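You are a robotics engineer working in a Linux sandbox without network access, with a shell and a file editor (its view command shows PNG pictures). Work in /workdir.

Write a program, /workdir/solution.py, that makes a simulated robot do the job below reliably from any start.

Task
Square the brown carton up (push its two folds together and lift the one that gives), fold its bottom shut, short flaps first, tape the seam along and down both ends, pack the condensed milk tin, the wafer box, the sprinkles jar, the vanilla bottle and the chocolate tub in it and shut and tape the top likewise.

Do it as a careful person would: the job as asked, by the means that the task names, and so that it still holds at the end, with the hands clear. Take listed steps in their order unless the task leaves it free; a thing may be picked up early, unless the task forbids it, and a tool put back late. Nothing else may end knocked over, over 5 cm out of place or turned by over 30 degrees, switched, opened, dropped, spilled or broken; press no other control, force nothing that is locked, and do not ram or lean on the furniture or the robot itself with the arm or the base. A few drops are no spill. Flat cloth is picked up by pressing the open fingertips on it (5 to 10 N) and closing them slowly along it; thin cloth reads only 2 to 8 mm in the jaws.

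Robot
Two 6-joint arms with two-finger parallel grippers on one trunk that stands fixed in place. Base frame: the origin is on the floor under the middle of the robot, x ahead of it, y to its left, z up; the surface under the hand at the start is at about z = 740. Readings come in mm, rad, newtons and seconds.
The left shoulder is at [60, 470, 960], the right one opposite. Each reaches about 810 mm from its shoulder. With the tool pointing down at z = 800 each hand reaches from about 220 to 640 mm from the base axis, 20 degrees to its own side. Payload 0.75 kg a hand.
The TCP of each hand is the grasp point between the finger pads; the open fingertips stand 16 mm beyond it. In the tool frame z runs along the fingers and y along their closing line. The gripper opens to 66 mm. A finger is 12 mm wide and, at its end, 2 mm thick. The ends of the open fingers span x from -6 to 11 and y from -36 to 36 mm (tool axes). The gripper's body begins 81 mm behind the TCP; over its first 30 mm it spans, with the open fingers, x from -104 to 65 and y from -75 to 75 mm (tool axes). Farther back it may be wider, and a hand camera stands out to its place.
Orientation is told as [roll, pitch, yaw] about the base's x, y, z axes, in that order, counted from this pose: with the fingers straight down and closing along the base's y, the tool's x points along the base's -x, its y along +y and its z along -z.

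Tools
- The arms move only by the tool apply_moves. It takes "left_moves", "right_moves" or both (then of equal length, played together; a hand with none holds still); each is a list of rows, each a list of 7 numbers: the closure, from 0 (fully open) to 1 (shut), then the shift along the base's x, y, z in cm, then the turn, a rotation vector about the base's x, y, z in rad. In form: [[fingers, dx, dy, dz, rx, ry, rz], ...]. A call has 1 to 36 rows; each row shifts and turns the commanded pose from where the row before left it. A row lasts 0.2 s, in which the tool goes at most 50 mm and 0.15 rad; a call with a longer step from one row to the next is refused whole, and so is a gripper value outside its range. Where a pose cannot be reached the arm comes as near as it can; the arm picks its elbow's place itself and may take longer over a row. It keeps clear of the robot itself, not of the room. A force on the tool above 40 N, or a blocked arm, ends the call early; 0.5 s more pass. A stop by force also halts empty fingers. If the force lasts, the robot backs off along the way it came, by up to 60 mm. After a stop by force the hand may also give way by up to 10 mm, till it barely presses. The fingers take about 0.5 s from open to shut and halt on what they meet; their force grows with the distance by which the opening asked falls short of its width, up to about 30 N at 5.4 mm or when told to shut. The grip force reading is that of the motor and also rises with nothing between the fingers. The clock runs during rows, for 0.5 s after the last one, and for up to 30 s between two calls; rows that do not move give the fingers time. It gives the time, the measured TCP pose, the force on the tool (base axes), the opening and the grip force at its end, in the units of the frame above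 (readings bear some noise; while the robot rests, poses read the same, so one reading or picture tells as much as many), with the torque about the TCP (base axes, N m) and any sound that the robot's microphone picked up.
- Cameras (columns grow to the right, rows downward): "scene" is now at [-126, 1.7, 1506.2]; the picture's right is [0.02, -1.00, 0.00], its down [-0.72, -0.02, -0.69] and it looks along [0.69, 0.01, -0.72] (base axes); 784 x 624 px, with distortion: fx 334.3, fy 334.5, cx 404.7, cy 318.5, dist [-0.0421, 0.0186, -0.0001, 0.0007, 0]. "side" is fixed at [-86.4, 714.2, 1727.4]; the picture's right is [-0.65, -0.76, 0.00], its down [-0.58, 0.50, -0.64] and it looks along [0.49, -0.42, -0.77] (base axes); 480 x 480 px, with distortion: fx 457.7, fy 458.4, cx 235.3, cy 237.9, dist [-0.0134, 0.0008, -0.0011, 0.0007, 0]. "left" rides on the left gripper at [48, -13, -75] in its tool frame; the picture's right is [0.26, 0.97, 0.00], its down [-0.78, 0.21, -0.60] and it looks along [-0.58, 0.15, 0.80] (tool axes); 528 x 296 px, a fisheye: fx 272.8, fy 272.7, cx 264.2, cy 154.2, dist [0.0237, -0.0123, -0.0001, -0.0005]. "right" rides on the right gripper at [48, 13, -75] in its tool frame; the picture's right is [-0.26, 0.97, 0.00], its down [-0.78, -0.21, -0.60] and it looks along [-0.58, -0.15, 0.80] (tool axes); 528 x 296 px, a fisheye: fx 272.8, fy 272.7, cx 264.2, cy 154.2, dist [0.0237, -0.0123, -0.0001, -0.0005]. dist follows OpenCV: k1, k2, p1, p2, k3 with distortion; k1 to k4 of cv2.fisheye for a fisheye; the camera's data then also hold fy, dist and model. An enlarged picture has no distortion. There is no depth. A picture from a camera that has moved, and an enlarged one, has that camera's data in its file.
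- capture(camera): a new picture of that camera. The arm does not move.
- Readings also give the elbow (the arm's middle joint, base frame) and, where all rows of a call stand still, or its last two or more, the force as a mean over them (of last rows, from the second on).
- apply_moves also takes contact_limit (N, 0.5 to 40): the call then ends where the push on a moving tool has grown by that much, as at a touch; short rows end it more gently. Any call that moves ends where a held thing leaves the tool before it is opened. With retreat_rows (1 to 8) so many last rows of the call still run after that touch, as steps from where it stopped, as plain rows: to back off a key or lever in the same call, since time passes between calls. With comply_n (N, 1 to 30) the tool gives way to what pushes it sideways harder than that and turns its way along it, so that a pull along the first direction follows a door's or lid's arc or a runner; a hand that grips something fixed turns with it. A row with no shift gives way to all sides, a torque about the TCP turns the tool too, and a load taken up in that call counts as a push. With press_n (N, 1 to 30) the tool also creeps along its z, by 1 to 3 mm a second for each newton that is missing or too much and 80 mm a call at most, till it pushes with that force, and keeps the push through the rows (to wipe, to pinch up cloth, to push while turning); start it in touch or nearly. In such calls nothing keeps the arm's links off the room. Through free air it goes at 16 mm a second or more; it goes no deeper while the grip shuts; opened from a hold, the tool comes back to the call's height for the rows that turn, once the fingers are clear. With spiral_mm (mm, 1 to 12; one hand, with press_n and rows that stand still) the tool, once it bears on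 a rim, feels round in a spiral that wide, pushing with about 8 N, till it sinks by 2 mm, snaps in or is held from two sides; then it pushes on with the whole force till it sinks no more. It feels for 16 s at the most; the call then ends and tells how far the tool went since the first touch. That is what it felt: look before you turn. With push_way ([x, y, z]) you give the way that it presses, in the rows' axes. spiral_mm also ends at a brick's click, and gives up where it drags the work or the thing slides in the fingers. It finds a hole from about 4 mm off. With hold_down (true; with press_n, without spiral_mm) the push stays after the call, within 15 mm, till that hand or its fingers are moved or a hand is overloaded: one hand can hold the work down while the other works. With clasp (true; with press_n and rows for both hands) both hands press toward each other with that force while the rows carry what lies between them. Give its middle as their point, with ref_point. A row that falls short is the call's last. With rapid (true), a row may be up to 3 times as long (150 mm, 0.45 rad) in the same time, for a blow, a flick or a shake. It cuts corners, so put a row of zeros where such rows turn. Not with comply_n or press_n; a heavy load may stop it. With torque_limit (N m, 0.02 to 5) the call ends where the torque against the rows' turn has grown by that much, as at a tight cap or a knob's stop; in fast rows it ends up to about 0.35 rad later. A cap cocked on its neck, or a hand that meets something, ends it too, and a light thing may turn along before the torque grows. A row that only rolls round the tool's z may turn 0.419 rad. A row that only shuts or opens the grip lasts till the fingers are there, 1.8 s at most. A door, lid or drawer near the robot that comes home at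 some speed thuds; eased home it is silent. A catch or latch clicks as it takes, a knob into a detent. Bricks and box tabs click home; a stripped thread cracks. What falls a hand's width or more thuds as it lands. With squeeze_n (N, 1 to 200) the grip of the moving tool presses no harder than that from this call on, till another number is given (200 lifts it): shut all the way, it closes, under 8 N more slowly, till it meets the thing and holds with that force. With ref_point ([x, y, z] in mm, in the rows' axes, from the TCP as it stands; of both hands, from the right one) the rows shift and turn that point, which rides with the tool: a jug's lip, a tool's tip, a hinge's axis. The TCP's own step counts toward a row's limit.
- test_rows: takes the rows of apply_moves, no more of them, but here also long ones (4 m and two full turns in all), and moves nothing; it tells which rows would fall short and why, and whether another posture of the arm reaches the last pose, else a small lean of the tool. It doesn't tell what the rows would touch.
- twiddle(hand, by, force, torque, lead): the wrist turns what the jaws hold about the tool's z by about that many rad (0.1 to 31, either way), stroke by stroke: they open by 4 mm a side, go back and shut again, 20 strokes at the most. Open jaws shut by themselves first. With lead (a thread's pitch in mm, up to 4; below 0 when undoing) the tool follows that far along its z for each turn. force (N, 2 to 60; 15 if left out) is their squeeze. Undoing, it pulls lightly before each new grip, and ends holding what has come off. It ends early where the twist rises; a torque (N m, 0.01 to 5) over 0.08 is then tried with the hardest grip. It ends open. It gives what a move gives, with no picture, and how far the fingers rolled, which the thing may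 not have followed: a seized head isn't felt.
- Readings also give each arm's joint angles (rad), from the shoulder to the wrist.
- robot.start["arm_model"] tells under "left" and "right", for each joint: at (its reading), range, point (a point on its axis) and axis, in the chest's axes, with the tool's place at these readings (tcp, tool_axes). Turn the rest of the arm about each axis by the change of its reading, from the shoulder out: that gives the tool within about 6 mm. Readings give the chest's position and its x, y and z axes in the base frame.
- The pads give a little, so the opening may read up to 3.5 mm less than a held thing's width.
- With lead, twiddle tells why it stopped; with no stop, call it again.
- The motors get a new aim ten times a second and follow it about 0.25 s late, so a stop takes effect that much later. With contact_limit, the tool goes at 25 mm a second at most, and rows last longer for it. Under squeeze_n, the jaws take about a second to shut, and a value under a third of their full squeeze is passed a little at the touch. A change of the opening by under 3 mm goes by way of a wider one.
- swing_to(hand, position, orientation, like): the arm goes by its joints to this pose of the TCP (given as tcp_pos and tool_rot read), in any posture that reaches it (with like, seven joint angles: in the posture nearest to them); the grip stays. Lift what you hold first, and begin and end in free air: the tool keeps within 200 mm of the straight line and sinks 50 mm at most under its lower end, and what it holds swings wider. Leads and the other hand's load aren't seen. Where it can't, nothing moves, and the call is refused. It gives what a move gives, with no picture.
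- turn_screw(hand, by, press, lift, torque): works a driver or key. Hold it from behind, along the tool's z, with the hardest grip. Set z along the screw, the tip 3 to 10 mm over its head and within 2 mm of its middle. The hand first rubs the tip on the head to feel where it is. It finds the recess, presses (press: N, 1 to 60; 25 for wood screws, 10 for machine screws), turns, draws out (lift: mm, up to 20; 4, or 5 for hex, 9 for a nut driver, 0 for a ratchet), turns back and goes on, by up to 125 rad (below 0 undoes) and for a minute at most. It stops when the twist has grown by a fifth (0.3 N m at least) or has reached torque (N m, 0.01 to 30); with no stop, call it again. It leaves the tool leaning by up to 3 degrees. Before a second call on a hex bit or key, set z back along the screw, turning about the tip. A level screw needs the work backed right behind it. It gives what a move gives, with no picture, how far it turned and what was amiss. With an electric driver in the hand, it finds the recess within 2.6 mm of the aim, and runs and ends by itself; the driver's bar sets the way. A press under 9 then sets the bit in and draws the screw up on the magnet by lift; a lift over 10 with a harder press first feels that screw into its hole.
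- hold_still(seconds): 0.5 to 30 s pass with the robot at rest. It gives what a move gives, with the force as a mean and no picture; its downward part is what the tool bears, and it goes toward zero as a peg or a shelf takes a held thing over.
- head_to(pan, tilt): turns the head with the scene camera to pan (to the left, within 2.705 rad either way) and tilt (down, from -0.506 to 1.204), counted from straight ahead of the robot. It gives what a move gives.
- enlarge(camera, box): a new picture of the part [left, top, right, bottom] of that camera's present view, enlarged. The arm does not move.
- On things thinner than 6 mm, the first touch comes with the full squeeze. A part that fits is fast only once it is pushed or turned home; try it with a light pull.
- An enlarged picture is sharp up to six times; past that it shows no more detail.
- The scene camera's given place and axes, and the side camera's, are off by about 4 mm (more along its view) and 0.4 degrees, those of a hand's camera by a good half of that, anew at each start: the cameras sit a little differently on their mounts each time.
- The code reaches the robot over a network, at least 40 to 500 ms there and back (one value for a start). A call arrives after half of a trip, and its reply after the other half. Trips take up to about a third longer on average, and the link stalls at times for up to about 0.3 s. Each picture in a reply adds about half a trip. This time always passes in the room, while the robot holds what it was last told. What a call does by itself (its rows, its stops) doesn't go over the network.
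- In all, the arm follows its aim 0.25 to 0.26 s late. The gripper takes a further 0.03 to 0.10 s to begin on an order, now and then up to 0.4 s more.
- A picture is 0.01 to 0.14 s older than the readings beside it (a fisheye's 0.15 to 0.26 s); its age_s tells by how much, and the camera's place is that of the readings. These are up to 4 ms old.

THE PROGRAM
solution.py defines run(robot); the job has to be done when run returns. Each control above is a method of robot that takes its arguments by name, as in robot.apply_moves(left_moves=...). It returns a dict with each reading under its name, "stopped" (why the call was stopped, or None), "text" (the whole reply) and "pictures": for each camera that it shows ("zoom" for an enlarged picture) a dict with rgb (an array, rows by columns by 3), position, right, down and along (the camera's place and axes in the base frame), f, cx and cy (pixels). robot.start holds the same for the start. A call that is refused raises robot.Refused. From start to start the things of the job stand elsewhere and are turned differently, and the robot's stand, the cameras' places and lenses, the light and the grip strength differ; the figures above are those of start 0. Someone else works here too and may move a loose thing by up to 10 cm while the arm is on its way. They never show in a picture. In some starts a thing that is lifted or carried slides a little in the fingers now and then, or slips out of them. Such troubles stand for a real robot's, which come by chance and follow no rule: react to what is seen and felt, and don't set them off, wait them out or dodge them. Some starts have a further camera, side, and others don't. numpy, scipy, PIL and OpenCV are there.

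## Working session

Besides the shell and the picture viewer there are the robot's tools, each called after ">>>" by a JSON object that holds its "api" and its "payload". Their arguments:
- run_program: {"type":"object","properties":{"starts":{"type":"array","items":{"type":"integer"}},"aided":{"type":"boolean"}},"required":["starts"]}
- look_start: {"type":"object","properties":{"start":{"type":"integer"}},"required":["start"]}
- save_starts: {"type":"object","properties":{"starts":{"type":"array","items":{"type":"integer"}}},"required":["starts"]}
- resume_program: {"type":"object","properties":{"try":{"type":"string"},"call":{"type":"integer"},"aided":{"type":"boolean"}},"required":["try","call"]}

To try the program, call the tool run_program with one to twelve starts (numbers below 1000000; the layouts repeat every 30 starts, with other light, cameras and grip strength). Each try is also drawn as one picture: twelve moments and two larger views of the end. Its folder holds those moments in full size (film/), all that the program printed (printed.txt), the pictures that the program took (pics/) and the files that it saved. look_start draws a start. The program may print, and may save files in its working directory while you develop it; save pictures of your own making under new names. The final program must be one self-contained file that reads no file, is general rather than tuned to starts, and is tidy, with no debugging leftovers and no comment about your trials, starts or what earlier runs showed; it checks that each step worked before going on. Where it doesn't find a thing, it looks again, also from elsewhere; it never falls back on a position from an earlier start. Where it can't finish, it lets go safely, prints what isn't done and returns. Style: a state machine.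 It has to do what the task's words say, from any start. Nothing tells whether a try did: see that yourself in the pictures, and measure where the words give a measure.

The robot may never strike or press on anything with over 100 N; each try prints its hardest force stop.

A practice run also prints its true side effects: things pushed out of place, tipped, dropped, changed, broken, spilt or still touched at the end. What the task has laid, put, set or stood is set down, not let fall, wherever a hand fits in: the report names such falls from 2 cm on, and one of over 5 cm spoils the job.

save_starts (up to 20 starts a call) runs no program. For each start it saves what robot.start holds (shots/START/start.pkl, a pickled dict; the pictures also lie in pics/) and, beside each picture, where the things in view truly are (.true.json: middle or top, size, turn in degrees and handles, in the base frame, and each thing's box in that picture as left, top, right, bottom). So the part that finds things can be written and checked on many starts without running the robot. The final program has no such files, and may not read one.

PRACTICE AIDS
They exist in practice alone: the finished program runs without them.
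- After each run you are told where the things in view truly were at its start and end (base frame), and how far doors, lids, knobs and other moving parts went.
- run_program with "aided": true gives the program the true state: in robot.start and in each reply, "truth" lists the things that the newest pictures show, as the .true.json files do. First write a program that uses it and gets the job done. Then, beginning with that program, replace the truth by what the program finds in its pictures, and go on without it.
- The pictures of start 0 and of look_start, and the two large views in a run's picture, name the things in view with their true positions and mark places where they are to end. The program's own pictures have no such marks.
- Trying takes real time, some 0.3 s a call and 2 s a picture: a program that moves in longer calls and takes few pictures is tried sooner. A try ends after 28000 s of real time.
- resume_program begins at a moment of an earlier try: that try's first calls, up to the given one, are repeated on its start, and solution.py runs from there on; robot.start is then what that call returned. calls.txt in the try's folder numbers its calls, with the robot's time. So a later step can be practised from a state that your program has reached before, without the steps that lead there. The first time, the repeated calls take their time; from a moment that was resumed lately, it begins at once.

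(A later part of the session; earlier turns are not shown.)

```bash
cd /workdir && cat src/p3z.py src/p4.py
```

```text
# ---------------------------------------------------------------- the eyes

# Postures in which a hand's camera sees the table from many sides, the hand staying high above it.
OUTLOOKS = np.radians([[2, 20, 88, 52, 74, 117], [37, 33, 79, 46, 47, 95], [65, 29, 67, -9, 85, 97], [43, 26, 76, -15, 69, 36],
                       [67, -13, 125, -42, 60, -112], [77, 14, 94, -44, 74, -117], [42, 39, 53, -22, 62, -128], [20, 27, 72, -1, 82, -124]])
STRIPS = ((120, 560), (-180, 320), (-500, 80), (-740, -260))
ANYWHERE = grid(range(200, 740, 6), range(-340, 400, 6), [0])


def corners(low, high):
    return np.array(list(itertools.product(*zip(low, high))), float)


def padded(solid, by):
    return Solid(solid.centre, solid.half + by, solid.axes, solid.radius)


class Eyes:
    """Takes pictures and finds the things in them."""

    def __init__(self, robot, arms):
        self.robot, self.arms = robot, arms
        self.mounts = {camera: np.zeros(6) for camera in ('scene', *SIDES)}
        self.scene = self.room = None

    def aim(self):
        self.robot.head_to(pan=0.0, tilt=0.9)
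        self.scene = View(self.robot.capture(camera='scene')['pictures']['scene'])

    def zoom(self, points):
        """An enlarged view of the scene camera that holds some points."""
        pixels = self.scene.project(points)
        box = np.clip([pixels.min(0) - 6, pixels.max(0) + 6], 0, self.scene.size).astype(int).ravel().tolist()
        return View(self.robot.enlarge(camera='scene', box=box)['pictures']['zoom'])

    def strips(self):
        """Enlarged views that together hold the table."""
        return [self.zoom(corners((190, low, TABLE), (730, high, TABLE + 90))) for low, high in STRIPS]

    def shot(self, side):
        """A hand, its joint readings and the view of its camera."""
        self.arms.last = self.robot.hold_still(seconds=0.5)
        return side, self.arms.joints(side) - self.arms[side].offset, View(self.robot.capture(camera=side)['pictures'][side])

    def head_sight(self, view, screens=()):
        return Sight(view.moved(self.mounts['scene']), [*screens, TRUNK[0], *map(self.arms.body, SIDES)])

    def hand_sight(self, side, reading, view, screens=()):
        p, R = forward(side, reading + self.arms[side].offset)[:2]
        fingers = hand_balls(side, self.arms.opening(side))[len(PALM) + 1:]
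        view = view.moved(self.mounts[side]).carried(forward(side, reading, NOMINAL), (p, R))
        return Sight(view, [*screens, Balls(p + fingers[:, :3] @ R.T, fingers[:, 3])])

    def survey(self, shots):
        """Calibrate the arms by the hands' shots, map the room, and find the carton, the tape gun and the goods."""
        views = self.strips()
        rating, flat = find_flat_carton([self.head_sight(view) for view in views])
        if rating < 0.26:
            raise Trouble('the flat carton is not to be seen')
        u, v = (PLAN - lying_point(flat, 0, 0, 0)) @ flat.a, (PLAN - flat.centre) @ flat.c
        table = TableMap(views, PLAN + (np.interp(u, [-100, 50], [7, 12.3]) * (abs(u - 75) < 177) * (abs(v) < 131))[..., None] * Z)
        marked = [(*shot, *marks) for shot in shots for marks in [table.landmarks(shot[2])] if marks]
        mounts, offsets, seats, miss = calibrate(self.scene, marked)
        if miss > 1.2 or min(sum(shot[0] == side for shot in marked) for side in SIDES) < 5:
            raise Trouble('the cameras do not agree on where the hands are')
        self.mounts = mounts
        for side in SIDES:
            self.arms[side].calibrate(offsets[side], seats[side])
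        from_head = [self.head_sight(view) for view in views]
        sights = from_head + [self.hand_sight(*shot) for shot in shots]
        found = {name: find_good(sights, name, ANYWHERE) for name in GOODS}
        found['tape gun'] = find_gun(from_head)
        for name, (rating, _) in found.items():
            if rating < 0.13:
                raise Trouble(f'the {name} is not to be seen')
        gun, goods = found['tape gun'][1], {name: found[name][1] for name in GOODS}
        known = [padded(solid, 4) for solid in gun.solids() + [good.solid() for good in goods.values()]]
        self.room = Room(sights, Solid(flat.centre, [180, 8, 135], flat.axes), known)
        return flat, gun, goods

    def carton(self, expected, reach, corners, play, screens):
        """The carton as it is seen, near where it is expected."""
        points = np.vstack([board_edges(expected.sheared(corner))[0][::7, 0] for corner in (min(corners), max(corners))])
        view = self.zoom(np.vstack([points + (reach + 12) * way for way in (X, -X, Y, -Y, 3 * Z)]))
        rating, carton = fit_carton([self.head_sight(view, screens)], expected, reach, corners, play)
        if rating < 0.15:
            raise Trouble('the carton is not as expected')
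        return carton

    def gun(self, expected):
        view = self.zoom(expected.at(corners((-390, -110, 0), (110, 210, 30))))
        rating, gun = find_gun([self.head_sight(view)])
        if rating < 0.35:
            raise Trouble('the tape gun is not to be seen')
        return gun

    def gun_at_hand(self, gun):
        """The tape gun as the camera of the right hand sees it from above the handle."""
        sight, shape, foot = self.hand_sight(*self.shot('right')), gun_shape(), gun.at(Gun.ROLL) - Gun.HALF_WIDTH * Z
        shape = shape[sight.shows(foot + shape[:, 0] @ gun.axes.T)]
        rating, pose = climb(lambda poses, reach: sight.match(shape, poses, reach), np.r_[foot[:2], gun.yaw], 3, 0.4)
        print('   gun %.2f' % rating, pose - [*foot[:2], gun.yaw], end='')  #D
        if rating < 0.3:
            raise Trouble('the tape gun is not where it was')
        return Gun.by_roll(pose)

    def held_gun(self, side):
        """How the tape gun sits in the right hand, as the scene camera and that of one hand see it; None if it sits badly."""
        p, R = self.arms.pose('right')
        roll = p + R @ Gun.hold(52).T @ (Gun.ROLL - Gun.HANDLE)
        sights = [self.hand_sight(*self.shot(side)), self.head_sight(self.zoom(corners(roll - 140, roll + 130)))]
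        rating, hold = fit_held_gun(sights, p, R)
        print('   hold', round(rating, 2), Gun.hold(52) @ hold[0] + Gun.HANDLE, round(hold[1]), end='')  #D
        return hold if rating > 0.24 and hold[1] < 61 else None

    def tape_from_head(self, carton, depths):
        """Tells whether tape is seen all along the seam and at some depths down the near end."""
        line = [carton.at(a, 0, BOARD) for a in range(-92, 93, 8)] + [carton.at(-LONG / 2 - BOARD, 0, -c) for c in depths]
        return shows_tape(self.head_sight(self.zoom(board_edges(carton)[0][:, 0])), np.array(line), carton.b)

    def tape_from_hand(self, carton, depths):
        """Tells whether the camera of the right hand sees tape at some depths down the far end."""
        return shows_tape(self.hand_sight(*self.shot('right')), np.array([carton.at(LONG / 2 + BOARD, 0, -c) for c in depths]), carton.b)

    def again(self, sight, good):
        """A good where it was or, if it has been moved, on the table around there; None if it is not to be seen."""
        spots = good.centre * LEVEL + grid(range(-124, 125, 4), range(-124, 125, 4), [0])
        find = find_good if good.stands else find_fallen
        near = find([sight], good.name, good.centre[None] * LEVEL, good.floor)
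        far = find([sight], good.name, spots[(norm(spots - good.centre * LEVEL) < 9) | (self.room.bare_around(spots) > 5)])
        print('   again', good.name, '%.2f %.2f' % (near[0], far[0]), near[1].centre - good.centre, far[1].centre - good.centre, file=open('log.txt', 'a'))  #D
        stays = near[0] > max(0.15, 0.7 * far[0]) and norm(near[1].centre - good.centre) < 12
        return near[1] if stays else far[1] if far[0] > 0.22 else None

    def goods(self, goods, screens):
        """The goods as the scene camera sees them now; one that is hidden or has not been moved stays as it was last seen."""
        centres = np.array([good.centre for good in goods.values()])
        sight = self.head_sight(self.zoom(corners(centres.min(0) - [130, 130, 45], centres.max(0) + [130, 130, 45])), screens)
        seen = {name: self.again(sight, good) or good for name, good in goods.items()}
        return {name: seen[name] if norm(seen[name].centre - good.centre) > 12 else good for name, good in goods.items()}

    def at_hand(self, side, good):
        """A good as the camera of the hand above it sees it, or None."""
        return self.again(self.hand_sight(*self.shot(side)), good)

    def in_hand(self, side, good):
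        """Tells whether the camera of a hand sees the good that it holds upright where it should be."""
        rating, seen = find_good([self.hand_sight(*self.shot(side))], good.name, good.centre[None] * LEVEL, good.floor)
        print('   held %.2f' % rating, (seen.centre - good.centre)[:2], end='')  #D
        return rating > 0.15 and norm(seen.centre - good.centre) < (7 if good.kind.radius else 12)

    def in_carton(self, good):
        """A good that has just been packed, as the camera of the right hand sees it, or None."""
        rating, seen = find_good([self.hand_sight(*self.shot('right'))], good.name, good.centre[None] * LEVEL, FLOOR)
        print('   packed %.2f' % rating, (seen.centre - good.centre)[:2], end='')  #D
        return seen if rating > 0.17 else None

    def anywhere(self, lost, shots, carton, others):
        """The rating and the place of a lost good, standing or lying, on the table or in the carton, by the head and by shots of the hands."""
        screens = carton.solids() + others
        sights = [self.head_sight(view, screens) for view in self.strips()] + [self.hand_sight(*shot, screens) for shot in shots]
        spots = grid(range(180, 760, 6), range(-420, 500, 6), [0])
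        spots = spots[np.min([solid.distance(spots + (TABLE + 30) * Z) for solid in screens], 0) > 12]
        inside = (np.abs((spots - carton.centre) @ carton.axes)[:, :2] < [LONG / 2, SHORT / 2]).all(1) & (carton.c[2] > 0.5)
        places = (spots[~inside & (self.room.distance(spots + (TABLE + 20) * Z) > 0)], TABLE), (spots[inside], FLOOR)
        found = [find(sights, lost, *place) for find in (find_good, find_fallen) for place in places if len(place[0]) > 1]
        print('   anywhere', *['%.2f %s' % (r, g.centre) for r, g in found])  #D
        return max(found, key=lambda choice: choice[0])


# ---------------------------------------------------------------- strokes

ROLLING_YAW = -65


def lying_point(carton, u, v, z):
    """A point over the table, from the middle of a lying carton's lowest wall: u toward its right fold and v toward its top."""
    return (carton.centre + (u - SHORT / 2 * cos(carton.corner)) * carton.a - v * carton.c) * LEVEL + (TABLE + z) * Z


def squaring_strokes(carton, height):
    """For each hand the phases of opening a flat carton; the right fingertip meets its fold at a height."""
    def left(u, z, tilt=24):
        return placed(lying_point(carton, u, -43, z), tool_axes(lean(carton.a, tilt) - 0.15 * carton.c, -carton.a), TIP_EDGE)

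    def right(u, z):
        return placed(lying_point(carton, u, -43, z), tool_axes(lean(-carton.a, 23) - 0.2 * carton.c, carton.a), TIP_EDGE)

    def opened(corner):
        slide, push = np.interp(corner, [40, 85], [0, 60]), np.interp(corner, [10, 28, 50], [14, 5, 1])
        radius, tilt = SHORT - np.interp(corner, [20, 50], [0, 1.5]), np.interp(corner, [40, 90], [24, 45])
        extra = np.interp(corner, [20, 50], [height - 10, 0])
        return (left(slide - LONG / 2 + push - BOARD * sin(corner), 10 * sin(tilt), tilt),
                right(slide + LONG / 2 + radius * cos(corner) - push, BOARD + extra + radius * sin(corner)))

    down = [(left(-111, 70), right(260, 80)), (left(-111, 15), right(260, 20)), (left(-110, 3), right(260, height)), (left(-105, 3), right(254, height))]
    phases = {
        'down': down,
        'push': [(left(-86, 3), right(236, height))] + [opened(corner) for corner in (4, 8, 12)],
        'lift': [opened(corner) for corner in range(16, 41, 4)],
        'open': [opened(corner) for corner in range(44, 97, 4)],
        'ease': [opened(corner) for corner in range(88, 39, -8)],
        'off': [(left(-85, 70, 30), right(250, 130)), (left(-100, 200, 30), right(275, 200))],
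        'lower': [opened(corner) for corner in (32, 24, 16, 8, 2)] + down[::-1],
    }
    return {name: dict(zip(SIDES, map(list, zip(*poses)))) for name, poses in phases.items()}


def joined(phases, *names):
    """For each hand one stroke through some phases, or through all."""
    return {side: sum((phases[name][side] for name in names or phases), []) for side in SIDES}


def standing_stroke(tube, target, swivel):
    """For the right hand the way to pinch an opened carton's upper flap, carry it upright and set it down."""
    def onto(depth, pitch, height):
        R = tool_axes(-tube.c * cos(pitch) - Z * sin(pitch), tube.a) @ turn(Y, -swivel)
        return placed(tube.flap(BACK, 0, FLAP - depth, height, -5), R)

    pinch = [onto(-4, 48, 60), onto(3, 48, 0), onto(27, 36, -6), onto(45, 20, 0)]
    down = [placed(target.flap(BACK, 0, FLAP - 45, along=-5) + height * Z, turn(target.a, tilt) @ leaning(-target.a, swivel))
            for height, tilt in ((35, 10), (15, 5), (0, 2))]
    if tube.c[2] > 0.5:
        pinch = [placed(tube.flap(BACK, tube.flaps[BACK], FLAP - depth, along=-5), leaning(-tube.a, swivel)) for depth in (-60, -10, 20, 45, 30, 10, 10)]
        return pinch + down[1:]
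    (p, R), half = pinch[-1], blend(pinch[-1], down[0], 0.4)
    return pinch + [(p + [20, 0, 130], turn(tube.a, 10) @ R), (half[0] * LEVEL + 1010 * Z, half[1])] + down


def finger(point, R, toward):
    """The pose of the open hand that brings to a point the tip of the finger on one side."""
    return (*placed(point, R, [5, np.sign(R[:, 1] @ toward) * 33, 16]), 0)


def clasping(side, centre, yaw, roll, pitch, push):
    """The pose of a hand that pushes so far into an end wall, rolled about the fingers and pitched down by a share."""
    sign = 1 if side == 'left' else -1
    line = heading(yaw if side == 'left' else ROLLING_YAW)
    R = turn(line, roll) @ tool_axes(sign * line, -sign * Z)
    upper = np.sign(R[2, 1]) if pitch else 0
    point = centre - sign * heading(yaw) * (LONG / 2 + BOARD - push) + 33 * abs(upper) * Z
    return (*placed(point, turn(np.cross(Z, sign * line), pitch * (28 if side == 'left' else 45)) @ R, [5, 33 * upper, 16]), 0)


def centring_strokes(carton, target):
    """For each hand the way to clasp the end walls, shift the carton over the table and let go."""
    start, end = (place.centre + (12.5 if carton.far_flaps else -12.5) * Z for place in (carton, target))
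    keys = [(start + 110 * Z, carton.yaw, -30), (start, carton.yaw, -20), (start, carton.yaw, 10),
            (end, target.yaw, 10), (end, target.yaw, -20), (end + 110 * Z, target.yaw, -35)]
    left = [[placed(centre + 25 * Z - heading(yaw) * (LONG / 2 + BOARD - push), leaning(heading(yaw), tilt)) for centre, yaw, push in keys]
            for tilt in (50, 44, 38)]
    return {'left': easiest('left', left), 'right': [clasping('right', centre, yaw, -90, 1, push) for centre, yaw, push in keys]}


def flipping_strokes(carton, target):
    """For each hand the ways to clasp the end walls, lift, roll the carton over, set it down and let go."""
    middle, yaw = (carton.centre + target.centre) / 2 * LEVEL + [-15, 50, 950], ROLLING_YAW
    start, end = carton.centre - 12.5 * Z, target.centre + 12.5 * Z
    phases = {
        'down': [(start + 110 * Z, carton.yaw, -90, 1, -30), (start, carton.yaw, -90, 1, -20)],
        'clasp': [(start, carton.yaw, -90, 1, 10)],
        'lift': [(start + 50 * Z, (carton.yaw + yaw) / 2, -90, 0.75, 10), (middle, yaw, -90, 0, 10)],
        'roll': [(middle, yaw, roll, 0, 10) for roll in range(-60, 91, 30)],
        'lower': [(end + 90 * Z, (target.yaw + yaw) / 2, 90, 0.75, 10), (end + 25 * Z, target.yaw, 90, 1, 10), (end, target.yaw, 90, 1, 10)],
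        'loose': [(end, target.yaw, 90, 1, -20)],
        'off': [(end + 90 * Z, target.yaw, 90, 1, -35)],
    }
    return {name: {side: [clasping(side, *key) for key in keys] for side in SIDES} for name, keys in phases.items()}


def taping_pose(carton, hold, a, c, slant):
    """The tool pose that brings the gun's roller to a point in the plane of the seam, the handle slanting ahead of upright."""
    x, (roller, angle) = -Z * cos(slant) + carton.a * sin(slant), hold
    return placed(carton.at(a, -3, c), np.column_stack([x, np.cross(-carton.b, x), -carton.b]) @ Gun.hold(angle), roller)


def taping_strain(carton):
    """The greatest torque (N m) that the right shoulder has to bear when the gun is at either end of the seam."""
    hold, load = (-Gun.HANDLE @ Gun.hold(56), 56), ((Gun.WEIGHT_AT - Gun.HANDLE) @ Gun.hold(56), -Gun.WEIGHT * Z)
    return max(max((torques('right', q, [load])[1] for q in postures('right', *taping_pose(carton, hold, *key))), default=np.inf)
               for key in ((135, -48, -42), (-123, -8, 52)))


def spanning_stroke(carton):
    """The way of the open right hand down onto both short flaps, its camera staying clear of the front flap."""
    return [placed(carton.at(0, -27, height), leaning(carton.b, -2)) for height in (100, 7, -21)]


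def tip_on_flap(carton, k, R, angle, radius, off, along=0.0):
    return placed(carton.flap(k, angle, radius, off, along), R)


def flap_axes(carton, k, swivel, tilt, roll):
    return leaning(turn(Z, swivel) @ -carton.wall(k)[1], tilt, roll)


def spreading_strokes(carton, flaps):
    """With shut fingers, from inside the carton, each hand bends a flap outward so far that it stays out of the way."""
    hands = {NEAR: (0, 35, 0), FAR: (0, 18, 90), BACK: (40, 38, 180), FRONT: (0, 18, 90)}
    keys = [(0, 120, -32), (0, 50, -30)] + [(angle, 52, np.interp(angle, [-70, -15], [-2, -16])) for angle in range(-15, -131, -15)]
    keys += [(-130, 52, -2), (-90, 52, -14), (-60, 70, -40)]
    return {side: [tip_on_flap(carton, k, flap_axes(carton, k, *hands[k]), *key, -60 * (k >= BACK)) for key in keys] for side, k in zip(SIDES, flaps)}


def raising_strokes(carton, flaps):
    """With shut fingers, from under its edge, each hand brings a spread flap up."""
    hands, strokes = {NEAR: (0, 40, 0), FAR: (-20, 35, -90), BACK: (40, 40, 180), FRONT: (-10, 35, 0)}, {}
    for side, k in zip(SIDES, flaps):
        rest = carton.flaps[k]
        keys = [(rest, 125, -50), (rest, 110, 20), (rest, 62, 22)]
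        keys += [(angle, 60, np.interp(angle, [-60, 0], [16, 3])) for angle in np.linspace(rest + 15, 20, 7)] + [(0, 62, 35), (0, 120, 45)]
        strokes[side] = [tip_on_flap(carton, k, flap_axes(carton, k, *hands[k]), *key, -60 * (k >= BACK)) for key in keys]
    return strokes


def sliding_strokes(carton, target, solids):
    """The places a flat carton passes on its way to a target, and the stroke of each hand that presses on it and drags it there."""
    def places(bulge):
        return [Carton.lying(*(carton.centre + t * (target.centre - carton.centre) + bulge * sin(180 * t))[:2],
                             carton.yaw + t * (target.yaw - carton.yaw)) for t in np.linspace(0, 1, 5)]

    def room(way):
        return min(solid.distance(outline(place)).min() for solid in solids for place in way[1:-1])

    way = max((places(np.array([x, y, 0])) for x in (0, -20) for y in (0, 15, 30)), key=lambda way: min(room(way), 8))
    spots = {'left': [(u, v, tilt) for tilt in (15, 22, 30, 38) for u, v in ((-60, 0), (-75, -40), (-75, -95))],
             'right': [(u, v, tilt) for tilt in (10, 20) for u, v in ((95, 0), (95, 40), (130, 0))]}
    strokes = {}
    for side in SIDES:
        for u, v, tilt in spots[side]:
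            points = [lying_point(place, u, v, 10 if side == 'left' else 13) for place in way]
            R = leaning(points[0] - SHOULDER[side], tilt)
            R = tool_axes(R[:, 2], -X) if side == 'right' else R
            strokes[side] = [placed(point, R) for point in [points[0] + 100 * Z, points[0] + 18 * Z] + points + [points[-1] + 100 * Z]]
            if ease(side, strokes[side])[0] > 15:
                break
    return way, strokes


def outline(carton):
    """Points all over a flat carton."""
    return np.array([lying_point(carton, u, v, 6) for u in np.linspace(-100, 250, 15) for v in np.linspace(-130, 130, 11)])


# The TCP and the tool axes in a good's own axes, the turn with which the hand comes onto the good, and its opening.
Grip = namedtuple('Grip', 'point axes skew opening tilt')


def manners(good, most, cants=(0,)):
    """Tilts of the hand and, for a box, turns against its sides that the closing jaws take out; the plainest first."""
    skews = [(0, 0)] if good.kind.radius else list(itertools.product((0, 13, -13, 26, -26, 35, -35), cants))
    tilts = (0, 5, 10, 15, 22, 30, 40, 50, 60, 68) if good.stands else (30, 40, 50, 60, 68, 79, 90, 102, 114, 126, 138)
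    found = [(tilt, *skew) for tilt in tilts if tilt <= most for skew in (skews if good.stands else [(0, 0)])]
    return sorted(found, key=lambda manner: np.abs(manner - X * min(most - 18, 90) * (not good.stands)) @ [1, 1.2, 2.5])


def grips(good, tilt, swivel, cant):
    ways = range(0, 360, 15) if good.kind.radius else (0, 180)
    for way, roll in itertools.product(ways, (0, 180) if tilt else (0,)):
        axes = leaning(heading(way), tilt, roll)
        point = (good.kind.height / 2 - good.kind.depth) * Z - 3 * axes[:, 0]
        point = point if good.stands else -8 * axes[:, 2] - 3 * axes[:, 0]
        yield Grip(point, axes, turn(Z, swivel) @ turn(X, cant), min(good.kind.width + 22 + abs(swivel) + abs(cant), 66), tilt)


def grip_pose(good, grip):
    return good.centre + good.axes @ grip.point, good.axes @ grip.axes


def gripped(good, grip, pose):
    """A good where a hand at a pose holds it."""
    axes = pose[1] @ grip.axes.T
    return Good(good.name, pose[0] - axes @ grip.point, axes)


def taking_stroke(good, grip):
    p, R = grip_pose(good, grip)
    coming = good.axes @ grip.skew @ grip.axes
    return [(p - 50 * coming[:, 2] + 10 * Z, coming), (p, coming), (p + 20 * Z - 3 * coming[:, 2], coming)]


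def setting_stroke(good, grip, height=60):
    p, R = grip_pose(good, grip)
    return [(p + height * Z, R), (p + 15 * Z, R), (p, R)]


def carrying_strokes(start, end):
    """Level ways from above one pose to above another, turning either way round; the lowest first."""
    spin = rotvec(end[1] @ start[1].T)
    for rise, way in itertools.product(range(0, 201, 20), (spin, spin - 2 * np.pi * unit(spin + 1e-9))):
        height = max(start[0][2], end[0][2]) + rise
        yield [((start[0] + t * (end[0] - start[0])) * LEVEL + height * Z, rotation(t * way) @ start[1]) for t in np.linspace(0, 1, 5)]


def held_balls(good, grip):
    """A gripped good as balls in tool axes."""
    kind = good.kind
    radius = kind.radius or kind.half[1]
    centres = np.array([[x * (kind.half[0] - kind.half[1]), 0, z * (kind.height / 2 - radius + 4)] for x in (-1, 1) for z in (-1, 0, 1)])
    return np.column_stack([(centres - grip.point) @ grip.axes, np.full(len(centres), radius + 2)])


def hand_room(side, pose, solids, opening):
    local = hand_balls(side, opening)
    return Balls(pose[0] + local[:, :3] @ pose[1].T, local[:, 3]).clearance(solids)


def gap(good, solids):
    """The least distance of a good's sides from solids."""
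    around = heading(np.arange(7.5, 360, 15))
    rim = around * good.kind.radius + np.clip(1.7 * around, -1, 1) * [*good.kind.half, 0]
    points = good.centre + np.vstack([rim + z * good.kind.height * Z for z in (-0.4, 0, 0.5)]) @ good.axes.T
    return min([solid.distance(points).min() for solid in solids], default=np.inf)
```

```bash
cd /workdir && dev/pr 76 '.' 88 ; grep -v again runs/076_start88/log.txt | grep -E 'fold_short|fold_long|recover|raise|centre' | cut -c1-170 | head -70; ls runs/076_start88 | tr '\n' ' '
```

```text
== 88
 survey miss [1 1 1 0 0 0]
0 survey t88 C[425 -225 746] y-107 th2 f[0 0 0 0]
 take left sprinkles jar 0 [0.6 0. ] held 0.19 [ 1.7 -0.3]1 make_room t131 
2 make_room t134 
3 slide t152 C[440 -235 746] y-94 th2 f[0 0 0 0]
4 slide t152 C[440 -235 746] y-94 th2 f[0 0 0 0]
 z 3.6750189258668797 7.563381680722614
 D 354.39946324062686
 D 337.6245669602229
5 square t176 C[451 -222 791] y-98 th38 f[2 0 0 0]
6 stand t196 C[370 -95 871] y-47 th38 f[1 0 2 0] tin[-8 6 0]t0
7 fold_first_flap t212 C[395 -162 871] y-43 th83 f[47 0 1 -4] tin[-8 6 0]t0
8 fold_second_flap t224 C[400 -165 871] y-46 th87 f[47 71 -1 -1] tin[-8 6 0]t0
9 fold_short_flaps t235 C[400 -167 871] y-46 th87 f[103 103 -2 -2] tin[-8 6 0]t0
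 look12 0.13 [29 32 1 0] [12 2 65 -6] !
 TROUBLE fold_long_flaps the carton is not as expected tin[-8 6 0]t0
10 fold_long_flaps t247 C[369 -212 872] y-38 th87 f[75 88 20 -1] tin[-8 6 0]t0
 look13 0.32 [1 1 0 0] [20 17 0 -1] !
 look14 0.31 [7 9 6 -6] [0 0 0 -14] !
11 recover t260 C[369 -213 871] y-38 th87 f[75 88 32 -1] tin[-8 6 0]t0
12 raise_flaps t260 C[369 -213 871] y-38 th87 f[75 88 32 -1] tin[-8 6 0]t0
 look15 0.25 [7 8 6 -6] [-5 0 13 -19] !
13 centre t284 C[401 -168 871] y-45 th87 f[75 88 20 -1] tin[-8 6 0]t0
 look16 0.24 [3 4 7 -6] [-5 0 15 -19] !
14 centre t296 C[401 -167 871] y-44 th87 f[75 88 20 -1] tin[-8 6 0]t0
 look17 0.25 [7 7 6 -6] [-5 0 8 -16] !
15 centre t308 C[408 -161 871] y-45 th87 f[75 88 19 -1] tin[-8 6 0]t0
 look18 0.25 [6 6 5 -6] [-5 0 11 -9] !
16 centre t320 C[403 -166 871] y-44 th87 f[75 88 19 -1] tin[-8 6 0]t0
 look19 0.26 [8 8 6 -6] [-4 0 18 -4] !
17 centre t332 C[402 -166 871] y-44 th87 f[74 88 19 -1] tin[-8 6 0]t0
226 fold_short_flaps r:e[2 -2 -1] o66 C[400 -165 871] y-46 th87 f[47 71 -1 -1] tin[-8 6 0]t0
227 fold_short_flaps l:e[0 -1 -3] o66 C[400 -165 871] y-46 th87 f[47 71 -1 -1] tin[-8 6 0]t0
228 fold_short_flaps l:e[1 -3 1] o66 r:e[0 -1 0] o66 C[400 -165 871] y-46 th87 f[47 71 -1 -1] tin[-8 6 0]t0
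231 fold_short_flaps l:e[2 -3 12] o66 r:e[2 -1 1] o66 C[401 -166 871] y-45 th87 f[75 74 -2 -2] tin[-8 6 0]t0
233 fold_short_flaps r:e[2 1 3] o66 C[399 -167 871] y-46 th87 f[102 102 -2 -2] tin[-8 6 0]t0
235 fold_short_flaps l:e[0 1 1] o66 C[400 -167 871] y-46 th87 f[103 103 -2 -2] tin[-8 6 0]t0
239 fold_long_flaps l:e[1 0 -2] o66 C[399 -167 871] y-46 th87 f[104 103 -2 -2] tin[-8 6 0]t0
240 fold_long_flaps l:e[1 -2 -2] o66 C[399 -167 871] y-46 th87 f[104 104 -2 -2] tin[-8 6 0]t0
244 fold_long_flaps l:e[21 7 22] o65 C[393 -173 871] y-46 th87 f[105 104 51 -2] tin[-8 6 0]t0
245 fold_long_flaps l:e[25 10 22] o66 C[393 -173 871] y-46 th87 f[105 104 51 -2] tin[-8 6 0]t0
247 fold_long_flaps r:e[1 1 -2] o66 C[369 -212 872] y-38 th87 f[75 88 20 -1] tin[-8 6 0]t0
252 recover l:e[1 1 0] o66 C[369 -212 871] y-38 th87 f[75 88 20 -1] tin[-8 6 0]t0
254 recover r:e[1 1 -1] o66 C[369 -212 871] y-38 th87 f[75 88 20 -1] tin[-8 6 0]t0
257 recover l:e[0 -4 1] o66 C[369 -212 871] y-38 th87 f[75 88 20 -1] tin[-8 6 0]t0
260 recover r:e[1 2 1] o66 C[369 -213 871] y-38 th87 f[75 88 0 -1] tin[-8 6 0]t0
269 centre r:e[-2 0 0] o66 C[369 -212 871] y-38 th87 f[75 88 20 -1] tin[-8 6 0]t0
274 centre l:e[0 0 -1] o66 C[369 -212 871] y-38 th87 f[75 88 20 -1] tin[-8 6 0]t0
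284 centre l:e[-1 -1 1] o66 r:e[1 1 1] o66 C[401 -168 871] y-45 th87 f[75 88 20 -1] tin[-8 6 0]t0
286 centre r:e[0 1 0] o66 C[401 -168 871] y-45 th87 f[75 88 20 -1] tin[-8 6 0]t0
287 centre l:e[-1 0 0] o66 C[401 -168 871] y-45 th87 f[75 88 20 -1] tin[-8 6 0]t0
296 centre l:e[0 -1 2] o66 r:e[0 0 0] o66 C[401 -167 871] y-44 th87 f[75 88 20 -1] tin[-8 6 0]t0
298 centre l:e[-1 0 0] o66 C[401 -167 871] y-44 th87 f[75 88 20 -1] tin[-8 6 0]t0
299 centre r:e[0 2 -1] o66 C[401 -167 871] y-44 th87 f[75 88 20 -1] tin[-8 6 0]t0
308 centre l:e[-1 -2 1] o66 r:e[0 0 0] o66 C[408 -161 871] y-45 th87 f[75 88 19 -1] tin[-8 6 0]t0
310 centre r:e[0 -1 0] o66 C[408 -161 871] y-45 th87 f[75 88 19 -1] tin[-8 6 0]t0
311 centre l:e[-1 0 1] o66 C[408 -161 871] y-45 th87 f[75 88 19 -1] tin[-8 6 0]t0
320 centre l:e[-1 0 1] o66 r:e[1 0 1] o66 C[403 -166 871] y-44 th87 f[75 88 19 -1] tin[-8 6 0]t0
322 centre r:e[2 0 0] o66 C[403 -166 871] y-44 th87 f[75 88 19 -1] tin[-8 6 0]t0
323 centre l:e[0 1 -1] o66 C[403 -166 871] y-44 th87 f[75 88 19 -1] tin[-8 6 0]t0
332 centre l:e[0 0 1] o66 r:e[0 0 1] o66 C[402 -166 871] y-44 th87 f[74 88 19 -1] tin[-8 6 0]t0
a00_trouble.jpg calls.txt film film.png hand00.pkl hand01.pkl log.txt look00.pkl look01.pkl look02.pkl look03.pkl look04.pkl look05.pkl look06.pkl look07.pkl look08.pkl look09.pkl look10.pkl look11.pkl look12.pkl look13.pkl look14.pkl look15.pkl look16.pkl look17.pkl look18.pkl look19.pkl m00_survey_0.0.pkl m01_make_room_88.3.pkl m02_make_room_131.1.pkl m03_slide_134.0.pkl m04_slide_151.5.pkl m05_square_151.5.pkl m06_stand_176.0.pkl m07_fold_first_flap_196.3.pkl m08_fold_second_flap_212.5.pkl m09_fold_short_flaps_223.6.pkl m10_fold_long_flaps_235.3.pkl m11_recover_246.9.pkl m12_raise_flaps_260.1.pkl m13_centre_260.1.pkl m14_centre_284.3.pkl m15_centre_296.1.pkl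 m16_centre_308.1.pkl m17_centre_320.0.pkl m18_centre_331.8.pkl pics printed.txt solution.py 
```

```bash
cd /workdir && dev/pr 76 '.' 80 | head -60; grep -v again runs/076_start80/log.txt | grep -E 'fold_short|fold_long' | cut -c1-150 | head -30
```

```text
== 80
 survey miss [1 1 1 1 0 0]
0 survey t92 C[452 -169 746] y-72 th2 f[0 0 0 0]
 take left condensed milk tin 0 [-0.1 1. ] held 0.23 [-0.1 0.7]1 make_room t134 
 take left sprinkles jar 0 [-0.3 0.3] held 0.34 [1. 2.]2 make_room t162 jar[2 6 0]t0
3 make_room t165 jar[2 6 0]t0
4 slide t185 C[453 -168 746] y-76 th2 f[0 0 0 0] jar[2 6 0]t0
5 slide t197 C[445 -169 746] y-88 th2 f[0 0 0 0] jar[2 6 0]t0
6 slide t208 C[443 -169 746] y-92 th2 f[0 0 0 0] jar[2 6 0]t0
7 slide t208 C[443 -169 746] y-92 th2 f[0 0 0 0] jar[2 6 0]t0
 z 5.00503629062564 6.519934590957519
 D 352.22252930745134
 D 332.5837529146589
8 square t232 C[452 -162 787] y-93 th35 f[1 0 0 0] jar[2 6 0]t0
 look12 0.29 [-2 5 4 -4] [-1 2 -2 0] !
9 stand t253 C[376 -108 873] y-46 th41 f[1 0 2 0] jar[2 6 0]t0
10 fold_first_flap t269 C[404 -168 871] y-43 th84 f[48 0 2 -4] jar[2 6 0]t0
11 fold_second_flap t280 C[408 -169 871] y-45 th87 f[48 75 -1 -1] jar[2 6 0]t0
12 fold_short_flaps t293 C[407 -171 871] y-45 th87 f[102 102 -1 -2] jar[2 6 0]t0
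 look17 0.06 [20 30 -4 0] [26 -2 72 -9] !
 TROUBLE fold_long_flaps the carton is not as expected jar[2 6 0]t0
13 fold_long_flaps t304 C[377 -207 871] y-29 th87 f[62 88 8 -1] jar[2 6 0]t0
 look18 0.38 [0 0 0 0] [31 22 0 4] !
 look19 0.43 [1 3 2 0] [-14 -40 0 1] !
14 recover t318 C[378 -208 871] y-29 th86 f[62 88 18 -1] jar[2 6 0]t0
15 raise_flaps t318 C[378 -208 871] y-29 th86 f[62 88 18 -1] jar[2 6 0]t0
 look20 0.30 [2 -1 0 -2] [-14 -38 18 -1] !
16 centre t342 C[405 -169 871] y-44 th88 f[62 86 7 -1] jar[2 6 0]t0
 look21 0.31 [1 -1 0 -2] [-1 -1 18 -1] !
 look22 0.35 [1 0 0 0] [-2 0 21 -1] !
17 fold_short_flaps t365 C[405 -169 871] y-44 th87 f[102 103 7 -1] jar[2 6 0]t0
 look23 0.06 [7 15 -11 0] [24 -3 74 -6] !
 TROUBLE fold_long_flaps the carton is not as expected jar[2 6 0]t0
18 fold_long_flaps t376 C[380 -206 871] y-24 th87 f[63 88 11 -1] jar[2 6 0]t0
 look24 0.37 [-1 0 0 0] [29 22 0 -1] !
 look25 0.43 [0 0 0 0] [-23 0 0 -1] !
19 recover t390 C[380 -207 871] y-24 th87 f[63 88 12 -1] jar[2 6 0]t0
20 raise_flaps t390 C[380 -207 871] y-24 th87 f[63 88 12 -1] jar[2 6 0]t0
 look26 0.39 [1 -1 0 0] [-15 0 0 -1] !
21 centre t415 C[406 -169 871] y-44 th87 f[62 88 10 -1] jar[2 6 0]t0
22 fold_short_flaps t437 C[406 -169 871] y-44 th87 f[102 102 10 -2] jar[2 6 0]t0
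23 fold_long_flaps t459 C[408 -167 871] y-44 th87 f[89 89 53 46] jar[2 6 0]t0
24 check_tape t459 C[408 -167 871] y-44 th87 f[89 89 53 46] jar[2 6 0]t0
25 hold_long_flaps t465 C[410 -168 871] y-45 th87 f[90 90 90 90] jar[2 6 0]t0
 gun 0.50 [ 0.4 -2.2 0.3] hold 0.29 [ 1.5 2.6 -9.6] 55 gun@[0 2 -3]26 take_gun t484 jar[2 6 0]t0 gun@[0 2 -3]
 hold 0.47 [ -2. -2.2 -13.6] 56 gun@[1 -1 -4] r0 r127 tape t505 C[410 -168 871] y-45 th87 f[90 90 90 90] jar[2 6 0]t0 gun@[0 2 -4]
 r0 r3 r4 r0 r1 r0snap28 tape_seam t547 C[410 -168 871] y-45 th87 f[90 90 90 90] jar[2 6 0]t0 gun@[3 -2 -7]
 gun 0.48 [ 5.2 1.5 -1.2]29 put_gun_back t563 C[410 -168 871] y-45 th87 f[85 85 65 88] jar[2 6 0]t0
 tape seen 0.59 [61 59 59 59 60] 1.0
 tape seen 0.54 [58 53 56 56 57] 1.0
30 check_tape t572 C[410 -168 871] y-45 th87 f[90 90 90 90] jar[2 6 0]t0
31 flip t614 C[406 -169 798] y-47 th93 f[0 0 1 0] jar[2 6 0]t0
32 spread t638 C[406 -169 797] y-47 th93 f[0 0 -60 -62] jar[2 6 0]t0
33 spread t654 C[403 -166 797] y-48 th93 f[-62 -56 -59 -62] jar[2 6 0]t0
34 spread t654 C[403 -166 797] y-48 th93 f[-62 -56 -59 -62] jar[2 6 0]t0
 take left condensed milk tin 0 [-0.5 0.7] held 0.22 [ 0.6 -2.3] why ts limit at 40 N (the readings are from after the stop); the commanded pose is now the measured one
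 TROUBLE pack stopped in row 4 (left hand): the force on the tool passed its limit at 40 N (the readings are from tin@[2 -1 -1]t7 jar[2 6 0]t0 bottle[-16 9 0]t0
35 pack t687 tin@[2 -1 -1]t7 jar[2 6 0]t0 bottle[-16 9 0]t0
36 recover t710 C[403 -167 797] y-48 th93 f[-65 -48 -58 -62] jar[2 6 0]t0 bottle[-16 9 0]t0
37 spread t710 C[403 -167 797] y-48 th93 f[-65 -48 -58 -62] jar[2 6 0]t0 bottle[-16 9 0]t0
282 fold_short_flaps r:e[1 2 0] o66 C[408 -169 871] y-45 th87 f[48 75 -1 -1] jar[2 6 0]t0
284 fold_short_flaps l:e[3 -4 0] o66 C[408 -169 871] y-45 th87 f[48 75 -1 -1] jar[2 6 0]t0
286 fold_short_flaps l:e[1 0 0] o66 r:e[1 2 1] o66 C[408 -169 871] y-45 th87 f[48 75 -1 -1] jar[2 6 0]t0
288 fold_short_flaps l:e[1 -3 13] o66 r:e[1 -1 1] o66 C[409 -170 871] y-45 th87 f[76 73 -1 -2] jar[2 6 0]t0
291 fold_short_flaps r:e[2 1 3] o66 C[407 -171 871] y-45 th87 f[101 101 -1 -2] jar[2 6 0]t0
293 fold_short_flaps l:e[1 -2 -2] o66 C[407 -171 871] y-45 th87 f[102 102 -1 -2] jar[2 6 0]t0
296 fold_long_flaps l:e[0 -2 -2] o66 C[407 -171 871] y-46 th87 f[103 103 -1 -2] jar[2 6 0]t0
298 fold_long_flaps l:e[1 -3 -1] o66 C[407 -171 871] y-46 th87 f[103 103 -1 -2] jar[2 6 0]t0
301 fold_long_flaps l:e[12 6 5] o65 C[386 -197 871] y-33 th87 f[104 103 11 -1] jar[2 6 0]t0
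303 fold_long_flaps l:e[11 8 -1] o66 C[384 -200 871] y-32 th87 f[104 104 9 -1] jar[2 6 0]t0
304 fold_long_flaps r:e[0 0 -3] o66 C[377 -207 871] y-29 th87 f[62 88 8 -1] jar[2 6 0]t0
345 fold_short_flaps l:e[0 -1 1] o66 C[405 -169 871] y-44 th88 f[62 86 7 -1] jar[2 6 0]t0
356 fold_short_flaps r:e[0 1 0] o66 C[405 -169 871] y-44 th88 f[62 86 7 -1] jar[2 6 0]t0
357 fold_short_flaps l:e[-2 -3 0] o66 r:e[0 -1 1] o66 C[405 -169 871] y-44 th88 f[62 86 7 -1] jar[2 6 0]t0
360 fold_short_flaps l:e[1 -2 5] o66 r:e[1 1 -2] o66 C[405 -169 871] y-44 th88 f[89 86 7 -1] jar[2 6 0]t0
363 fold_short_flaps r:e[2 0 3] o66 C[405 -169 871] y-44 th87 f[101 102 7 -1] jar[2 6 0]t0
365 fold_short_flaps l:e[0 -2 -1] o66 C[405 -169 871] y-44 th87 f[102 103 7 -1] jar[2 6 0]t0
368 fold_long_flaps l:e[0 -3 -1] o66 C[404 -170 871] y-44 th87 f[102 103 7 -2] jar[2 6 0]t0
370 fold_long_flaps l:e[0 -2 3] o66 C[404 -170 871] y-44 th87 f[103 104 7 -2] jar[2 6 0]t0
373 fold_long_flaps l:e[8 5 1] o65 C[382 -196 871] y-26 th87 f[103 104 12 -1] jar[2 6 0]t0
375 fold_long_flaps l:e[10 8 -2] o66 C[382 -197 871] y-26 th87 f[103 104 11 -1] jar[2 6 0]t0
376 fold_long_flaps r:e[0 0 -2] o66 C[380 -206 871] y-24 th87 f[63 88 11 -1] jar[2 6 0]t0
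418 fold_short_flaps l:e[0 -1 0] o66 C[406 -169 871] y-44 th87 f[62 88 10 -1] jar[2 6 0]t0
428 fold_short_flaps r:e[1 1 -2] o66 C[406 -169 871] y-44 th87 f[62 88 10 -1] jar[2 6 0]t0
430 fold_short_flaps l:e[-3 -1 1] o66 r:e[1 -1 1] o66 C[406 -169 871] y-44 th87 f[62 88 10 -1] jar[2 6 0]t0
432 fold_short_flaps l:e[1 0 5] o66 r:e[1 0 0] o66 C[406 -169 871] y-44 th87 f[88 88 10 -1] jar[2 6 0]t0
435 fold_short_flaps r:e[1 1 4] o66 C[406 -169 871] y-44 th87 f[101 101 10 -2] jar[2 6 0]t0
437 fold_short_flaps l:e[2 0 1] o66 C[406 -169 871] y-44 th87 f[102 102 10 -2] jar[2 6 0]t0
441 fold_long_flaps l:e[0 -1 -1] o66 C[406 -170 871] y-44 th87 f[103 103 10 -2] jar[2 6 0]t0
442 fold_long_flaps l:e[2 -2 2] o66 C[406 -170 871] y-44 th87 f[103 103 10 -2] jar[2 6 0]t0
```

```bash
cd /workdir && for s in 65 66 72 74 76 80 88; do echo == $s; grep -v again runs/076_start$s/log.txt | grep -E 'fold_short|fold_long' | awk '{print}' | grep -B2 -A2 -E 'fold_long_flaps l:.*' | sed 's/ tin.*//; s/ jar.*//; s/ box.*//; s/ bottle.*//; s/ tub.*//' | awk '/fold_long/{n++} /fold_short/{n=0} (n<=4 && n!=2){print}' | cut -c1-120; done; cat dev/x1.py
```

```text
== 65
232 fold_short_flaps r:e[1 -1 4] o66 C[409 -178 871] y-48 th87 f[100 101 -1 -1]
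234 fold_short_flaps l:e[1 -1 -3] o66 C[409 -178 871] y-48 th87 f[102 103 -1 -1]
237 fold_long_flaps l:e[1 0 1] o66 C[409 -178 871] y-48 th87 f[102 103 -1 -1]
242 fold_long_flaps l:e[5 0 9] o66 C[408 -179 871] y-48 th87 f[103 103 77 -1]
244 fold_long_flaps l:e[1 -1 -2] o66 C[408 -179 871] y-48 th87 f[103 104 90 -1]
831 fold_short_flaps l:e[-1 0 -1] o66 C[411 -167 797] y-50 th93 f[-9 -11 -8 -12]
841 fold_short_flaps r:e[0 0 0] o66 C[411 -167 797] y-50 th93 f[-9 -11 -8 -12]
--
849 fold_short_flaps r:e[4 -1 2] o66 C[411 -167 797] y-50 th93 f[102 102 -8 -12]
851 fold_short_flaps l:e[-1 -2 0] o66 C[410 -167 797] y-50 th93 f[102 103 -8 -12]
855 fold_long_flaps l:e[0 1 -2] o66 C[410 -167 797] y-50 th93 f[103 104 -8 -12]
860 fold_long_flaps l:e[3 -1 7] o66 C[410 -167 797] y-50 th93 f[104 104 82 -12]
862 fold_long_flaps l:e[2 1 -1] o66 C[410 -167 797] y-50 th93 f[104 104 91 -12]
== 66
274 fold_short_flaps r:e[2 -1 3] o66 C[393 -130 871] y-46 th87 f[102 102 -1 -2]
276 fold_short_flaps l:e[0 0 -2] o66 C[393 -130 871] y-46 th87 f[103 103 -1 -2]
280 fold_long_flaps l:e[0 -1 -1] o66 C[393 -130 871] y-46 th87 f[103 103 -1 -2]
285 fold_long_flaps l:e[5 1 9] o66 C[392 -131 871] y-46 th87 f[104 104 80 -2]
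287 fold_long_flaps l:e[1 0 -1] o66 C[391 -131 871] y-46 th87 f[104 104 91 -2]
== 72
332 fold_short_flaps r:e[1 1 6] o66 C[402 -140 871] y-48 th87 f[100 100 -1 -2]
334 fold_short_flaps l:e[0 -1 -2] o66 C[402 -141 871] y-48 th87 f[102 102 -1 -2]
337 fold_long_flaps l:e[0 -2 0] o66 C[402 -141 871] y-48 th87 f[103 103 -1 -2]
342 fold_long_flaps l:e[3 1 5] o66 C[400 -142 871] y-48 th87 f[103 103 82 -2]
343 fold_long_flaps l:e[-1 1 -2] o66 C[400 -142 871] y-48 th87 f[103 104 91 -2]
== 74
281 fold_short_flaps r:e[1 0 4] o66 C[403 -176 871] y-47 th87 f[101 102 -1 -2]
282 fold_short_flaps l:e[1 0 1] o66 C[403 -176 871] y-47 th87 f[102 103 -1 -2]
286 fold_long_flaps l:e[0 -1 -2] o66 C[403 -176 871] y-47 th87 f[103 103 -1 -2]
290 fold_long_flaps l:e[7 1 11] o66 C[398 -181 871] y-46 th87 f[103 104 74 -2]
292 fold_long_flaps l:e[2 0 -2] o66 C[398 -180 871] y-46 th87 f[104 104 91 -2]
892 fold_short_flaps l:e[0 0 1] o66 C[404 -167 797] y-51 th93 f[-8 -9 -10 -12]
902 fold_short_flaps r:e[0 -1 0] o66 C[403 -167 797] y-51 th93 f[-8 -9 -10 -12]
--
909 fold_short_flaps r:e[2 -1 3] o66 C[404 -168 797] y-51 th93 f[102 102 -10 -12]
911 fold_short_flaps l:e[1 -1 1] o66 C[404 -167 797] y-51 th93 f[103 103 -10 -13]
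915 fold_long_flaps l:e[1 1 -2] o66 C[404 -167 797] y-51 th93 f[104 103 -10 -13]
920 fold_long_flaps l:e[4 0 5] o66 C[404 -167 797] y-51 th93 f[104 104 83 -13]
921 fold_long_flaps l:e[0 1 -2] o66 C[404 -167 797] y-51 th93 f[104 104 91 -13]
== 76
263 fold_short_flaps r:e[2 0 4] o66 C[398 -175 871] y-48 th87 f[101 102 -1 -2]
265 fold_short_flaps l:e[2 -1 2] o66 C[398 -175 871] y-48 th87 f[102 103 -1 -2]
268 fold_long_flaps l:e[0 0 -2] o66 C[398 -175 871] y-48 th87 f[102 103 -1 -2]
273 fold_long_flaps l:e[4 0 10] o66 C[397 -176 871] y-48 th87 f[103 104 78 -2]
274 fold_long_flaps l:e[0 -1 -1] o66 C[397 -176 871] y-48 th87 f[103 104 91 -2]
829 fold_short_flaps l:e[-1 -3 0] o66 C[402 -167 797] y-49 th93 f[-9 -10 -10 -12]
840 fold_short_flaps r:e[0 0 -1] o66 C[402 -167 797] y-49 th93 f[-9 -10 -10 -12]
--
846 fold_short_flaps r:e[3 0 3] o66 C[401 -167 797] y-49 th93 f[102 102 -10 -12]
848 fold_short_flaps l:e[0 0 1] o66 C[401 -167 797] y-50 th93 f[102 103 -10 -12]
852 fold_long_flaps l:e[0 -1 1] o66 C[401 -167 797] y-49 th93 f[103 104 -10 -12]
857 fold_long_flaps l:e[1 -1 4] o66 C[401 -167 797] y-49 th93 f[104 104 86 -12]
858 fold_long_flaps l:e[1 0 -1] o66 C[401 -167 797] y-49 th93 f[104 104 91 -12]
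== 80
291 fold_short_flaps r:e[2 1 3] o66 C[407 -171 871] y-45 th87 f[101 101 -1 -2]
293 fold_short_flaps l:e[1 -2 -2] o66 C[407 -171 871] y-45 th87 f[102 102 -1 -2]
296 fold_long_flaps l:e[0 -2 -2] o66 C[407 -171 871] y-46 th87 f[103 103 -1 -2]
301 fold_long_flaps l:e[12 6 5] o65 C[386 -197 871] y-33 th87 f[104 103 11 -1]
303 fold_long_flaps l:e[11 8 -1] o66 C[384 -200 871] y-32 th87 f[104 104 9 -1]
345 fold_short_flaps l:e[0 -1 1] o66 C[405 -169 871] y-44 th88 f[62 86 7 -1]
--
363 fold_short_flaps r:e[2 0 3] o66 C[405 -169 871] y-44 th87 f[101 102 7 -1]
365 fold_short_flaps l:e[0 -2 -1] o66 C[405 -169 871] y-44 th87 f[102 103 7 -1]
368 fold_long_flaps l:e[0 -3 -1] o66 C[404 -170 871] y-44 th87 f[102 103 7 -2]
373 fold_long_flaps l:e[8 5 1] o65 C[382 -196 871] y-26 th87 f[103 104 12 -1]
375 fold_long_flaps l:e[10 8 -2] o66 C[382 -197 871] y-26 th87 f[103 104 11 -1]
418 fold_short_flaps l:e[0 -1 0] o66 C[406 -169 871] y-44 th87 f[62 88 10 -1]
--
435 fold_short_flaps r:e[1 1 4] o66 C[406 -169 871] y-44 th87 f[101 101 10 -2]
437 fold_short_flaps l:e[2 0 1] o66 C[406 -169 871] y-44 th87 f[102 102 10 -2]
441 fold_long_flaps l:e[0 -1 -1] o66 C[406 -170 871] y-44 th87 f[103 103 10 -2]
446 fold_long_flaps l:e[3 0 8] o66 C[404 -171 871] y-44 th87 f[104 104 80 -2]
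447 fold_long_flaps l:e[0 0 -1] o66 C[404 -171 871] y-44 th87 f[104 104 91 -2]
== 88
233 fold_short_flaps r:e[2 1 3] o66 C[399 -167 871] y-46 th87 f[102 102 -2 -2]
235 fold_short_flaps l:e[0 1 1] o66 C[400 -167 871] y-46 th87 f[103 103 -2 -2]
239 fold_long_flaps l:e[1 0 -2] o66 C[399 -167 871] y-46 th87 f[104 103 -2 -2]
244 fold_long_flaps l:e[21 7 22] o65 C[393 -173 871] y-46 th87 f[105 104 51 -2]
245 fold_long_flaps l:e[25 10 22] o66 C[393 -173 871] y-46 th87 f[105 104 51 -2]
_fl=Job.fold_long_flaps;_mv=Arms.move
def mv(A,left=None,right=None,**k):
    if CUR[0]=='fold_long_flaps' and k.get('speed')==40:
        J=CUR[1];box=J.carton;c0=true_carton(truth(A.last),box);var=int(abs(A.robot.start['left_tcp_pos'][1]))%2
        print('VAR',var,I((mine(c0.centre)-box.centre)@box.axes))
        for i,w in enumerate(left):
            if var: w=(w[0]+np.interp(i,[1,3],[0,9])*unit(box.flap(BACK,15*i,1)-box.flap(BACK,15*i,0)),*w[1:])
            _mv(A,left=w,**k);T=truth(A.last);c=true_carton(T,box)
            print('X',15*i,I((c.centre-c0.centre)@box.axes),I(c.flaps),*[I((A.pose(s)[0]-A.goal(s)[0])@box.axes)+I(np.array(A.last[s+'_contact_force'])@box.axes) for s in SIDES],[round(T[n]['now']) for n in('back top flap','front top flap') if n in T],round(c.tilt,1))
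            if i in(0,5): snap(J,f'f{i}',box.at(0,0,20),110)
    else: _mv(A,left,right,**k)
Arms.move=mv
```

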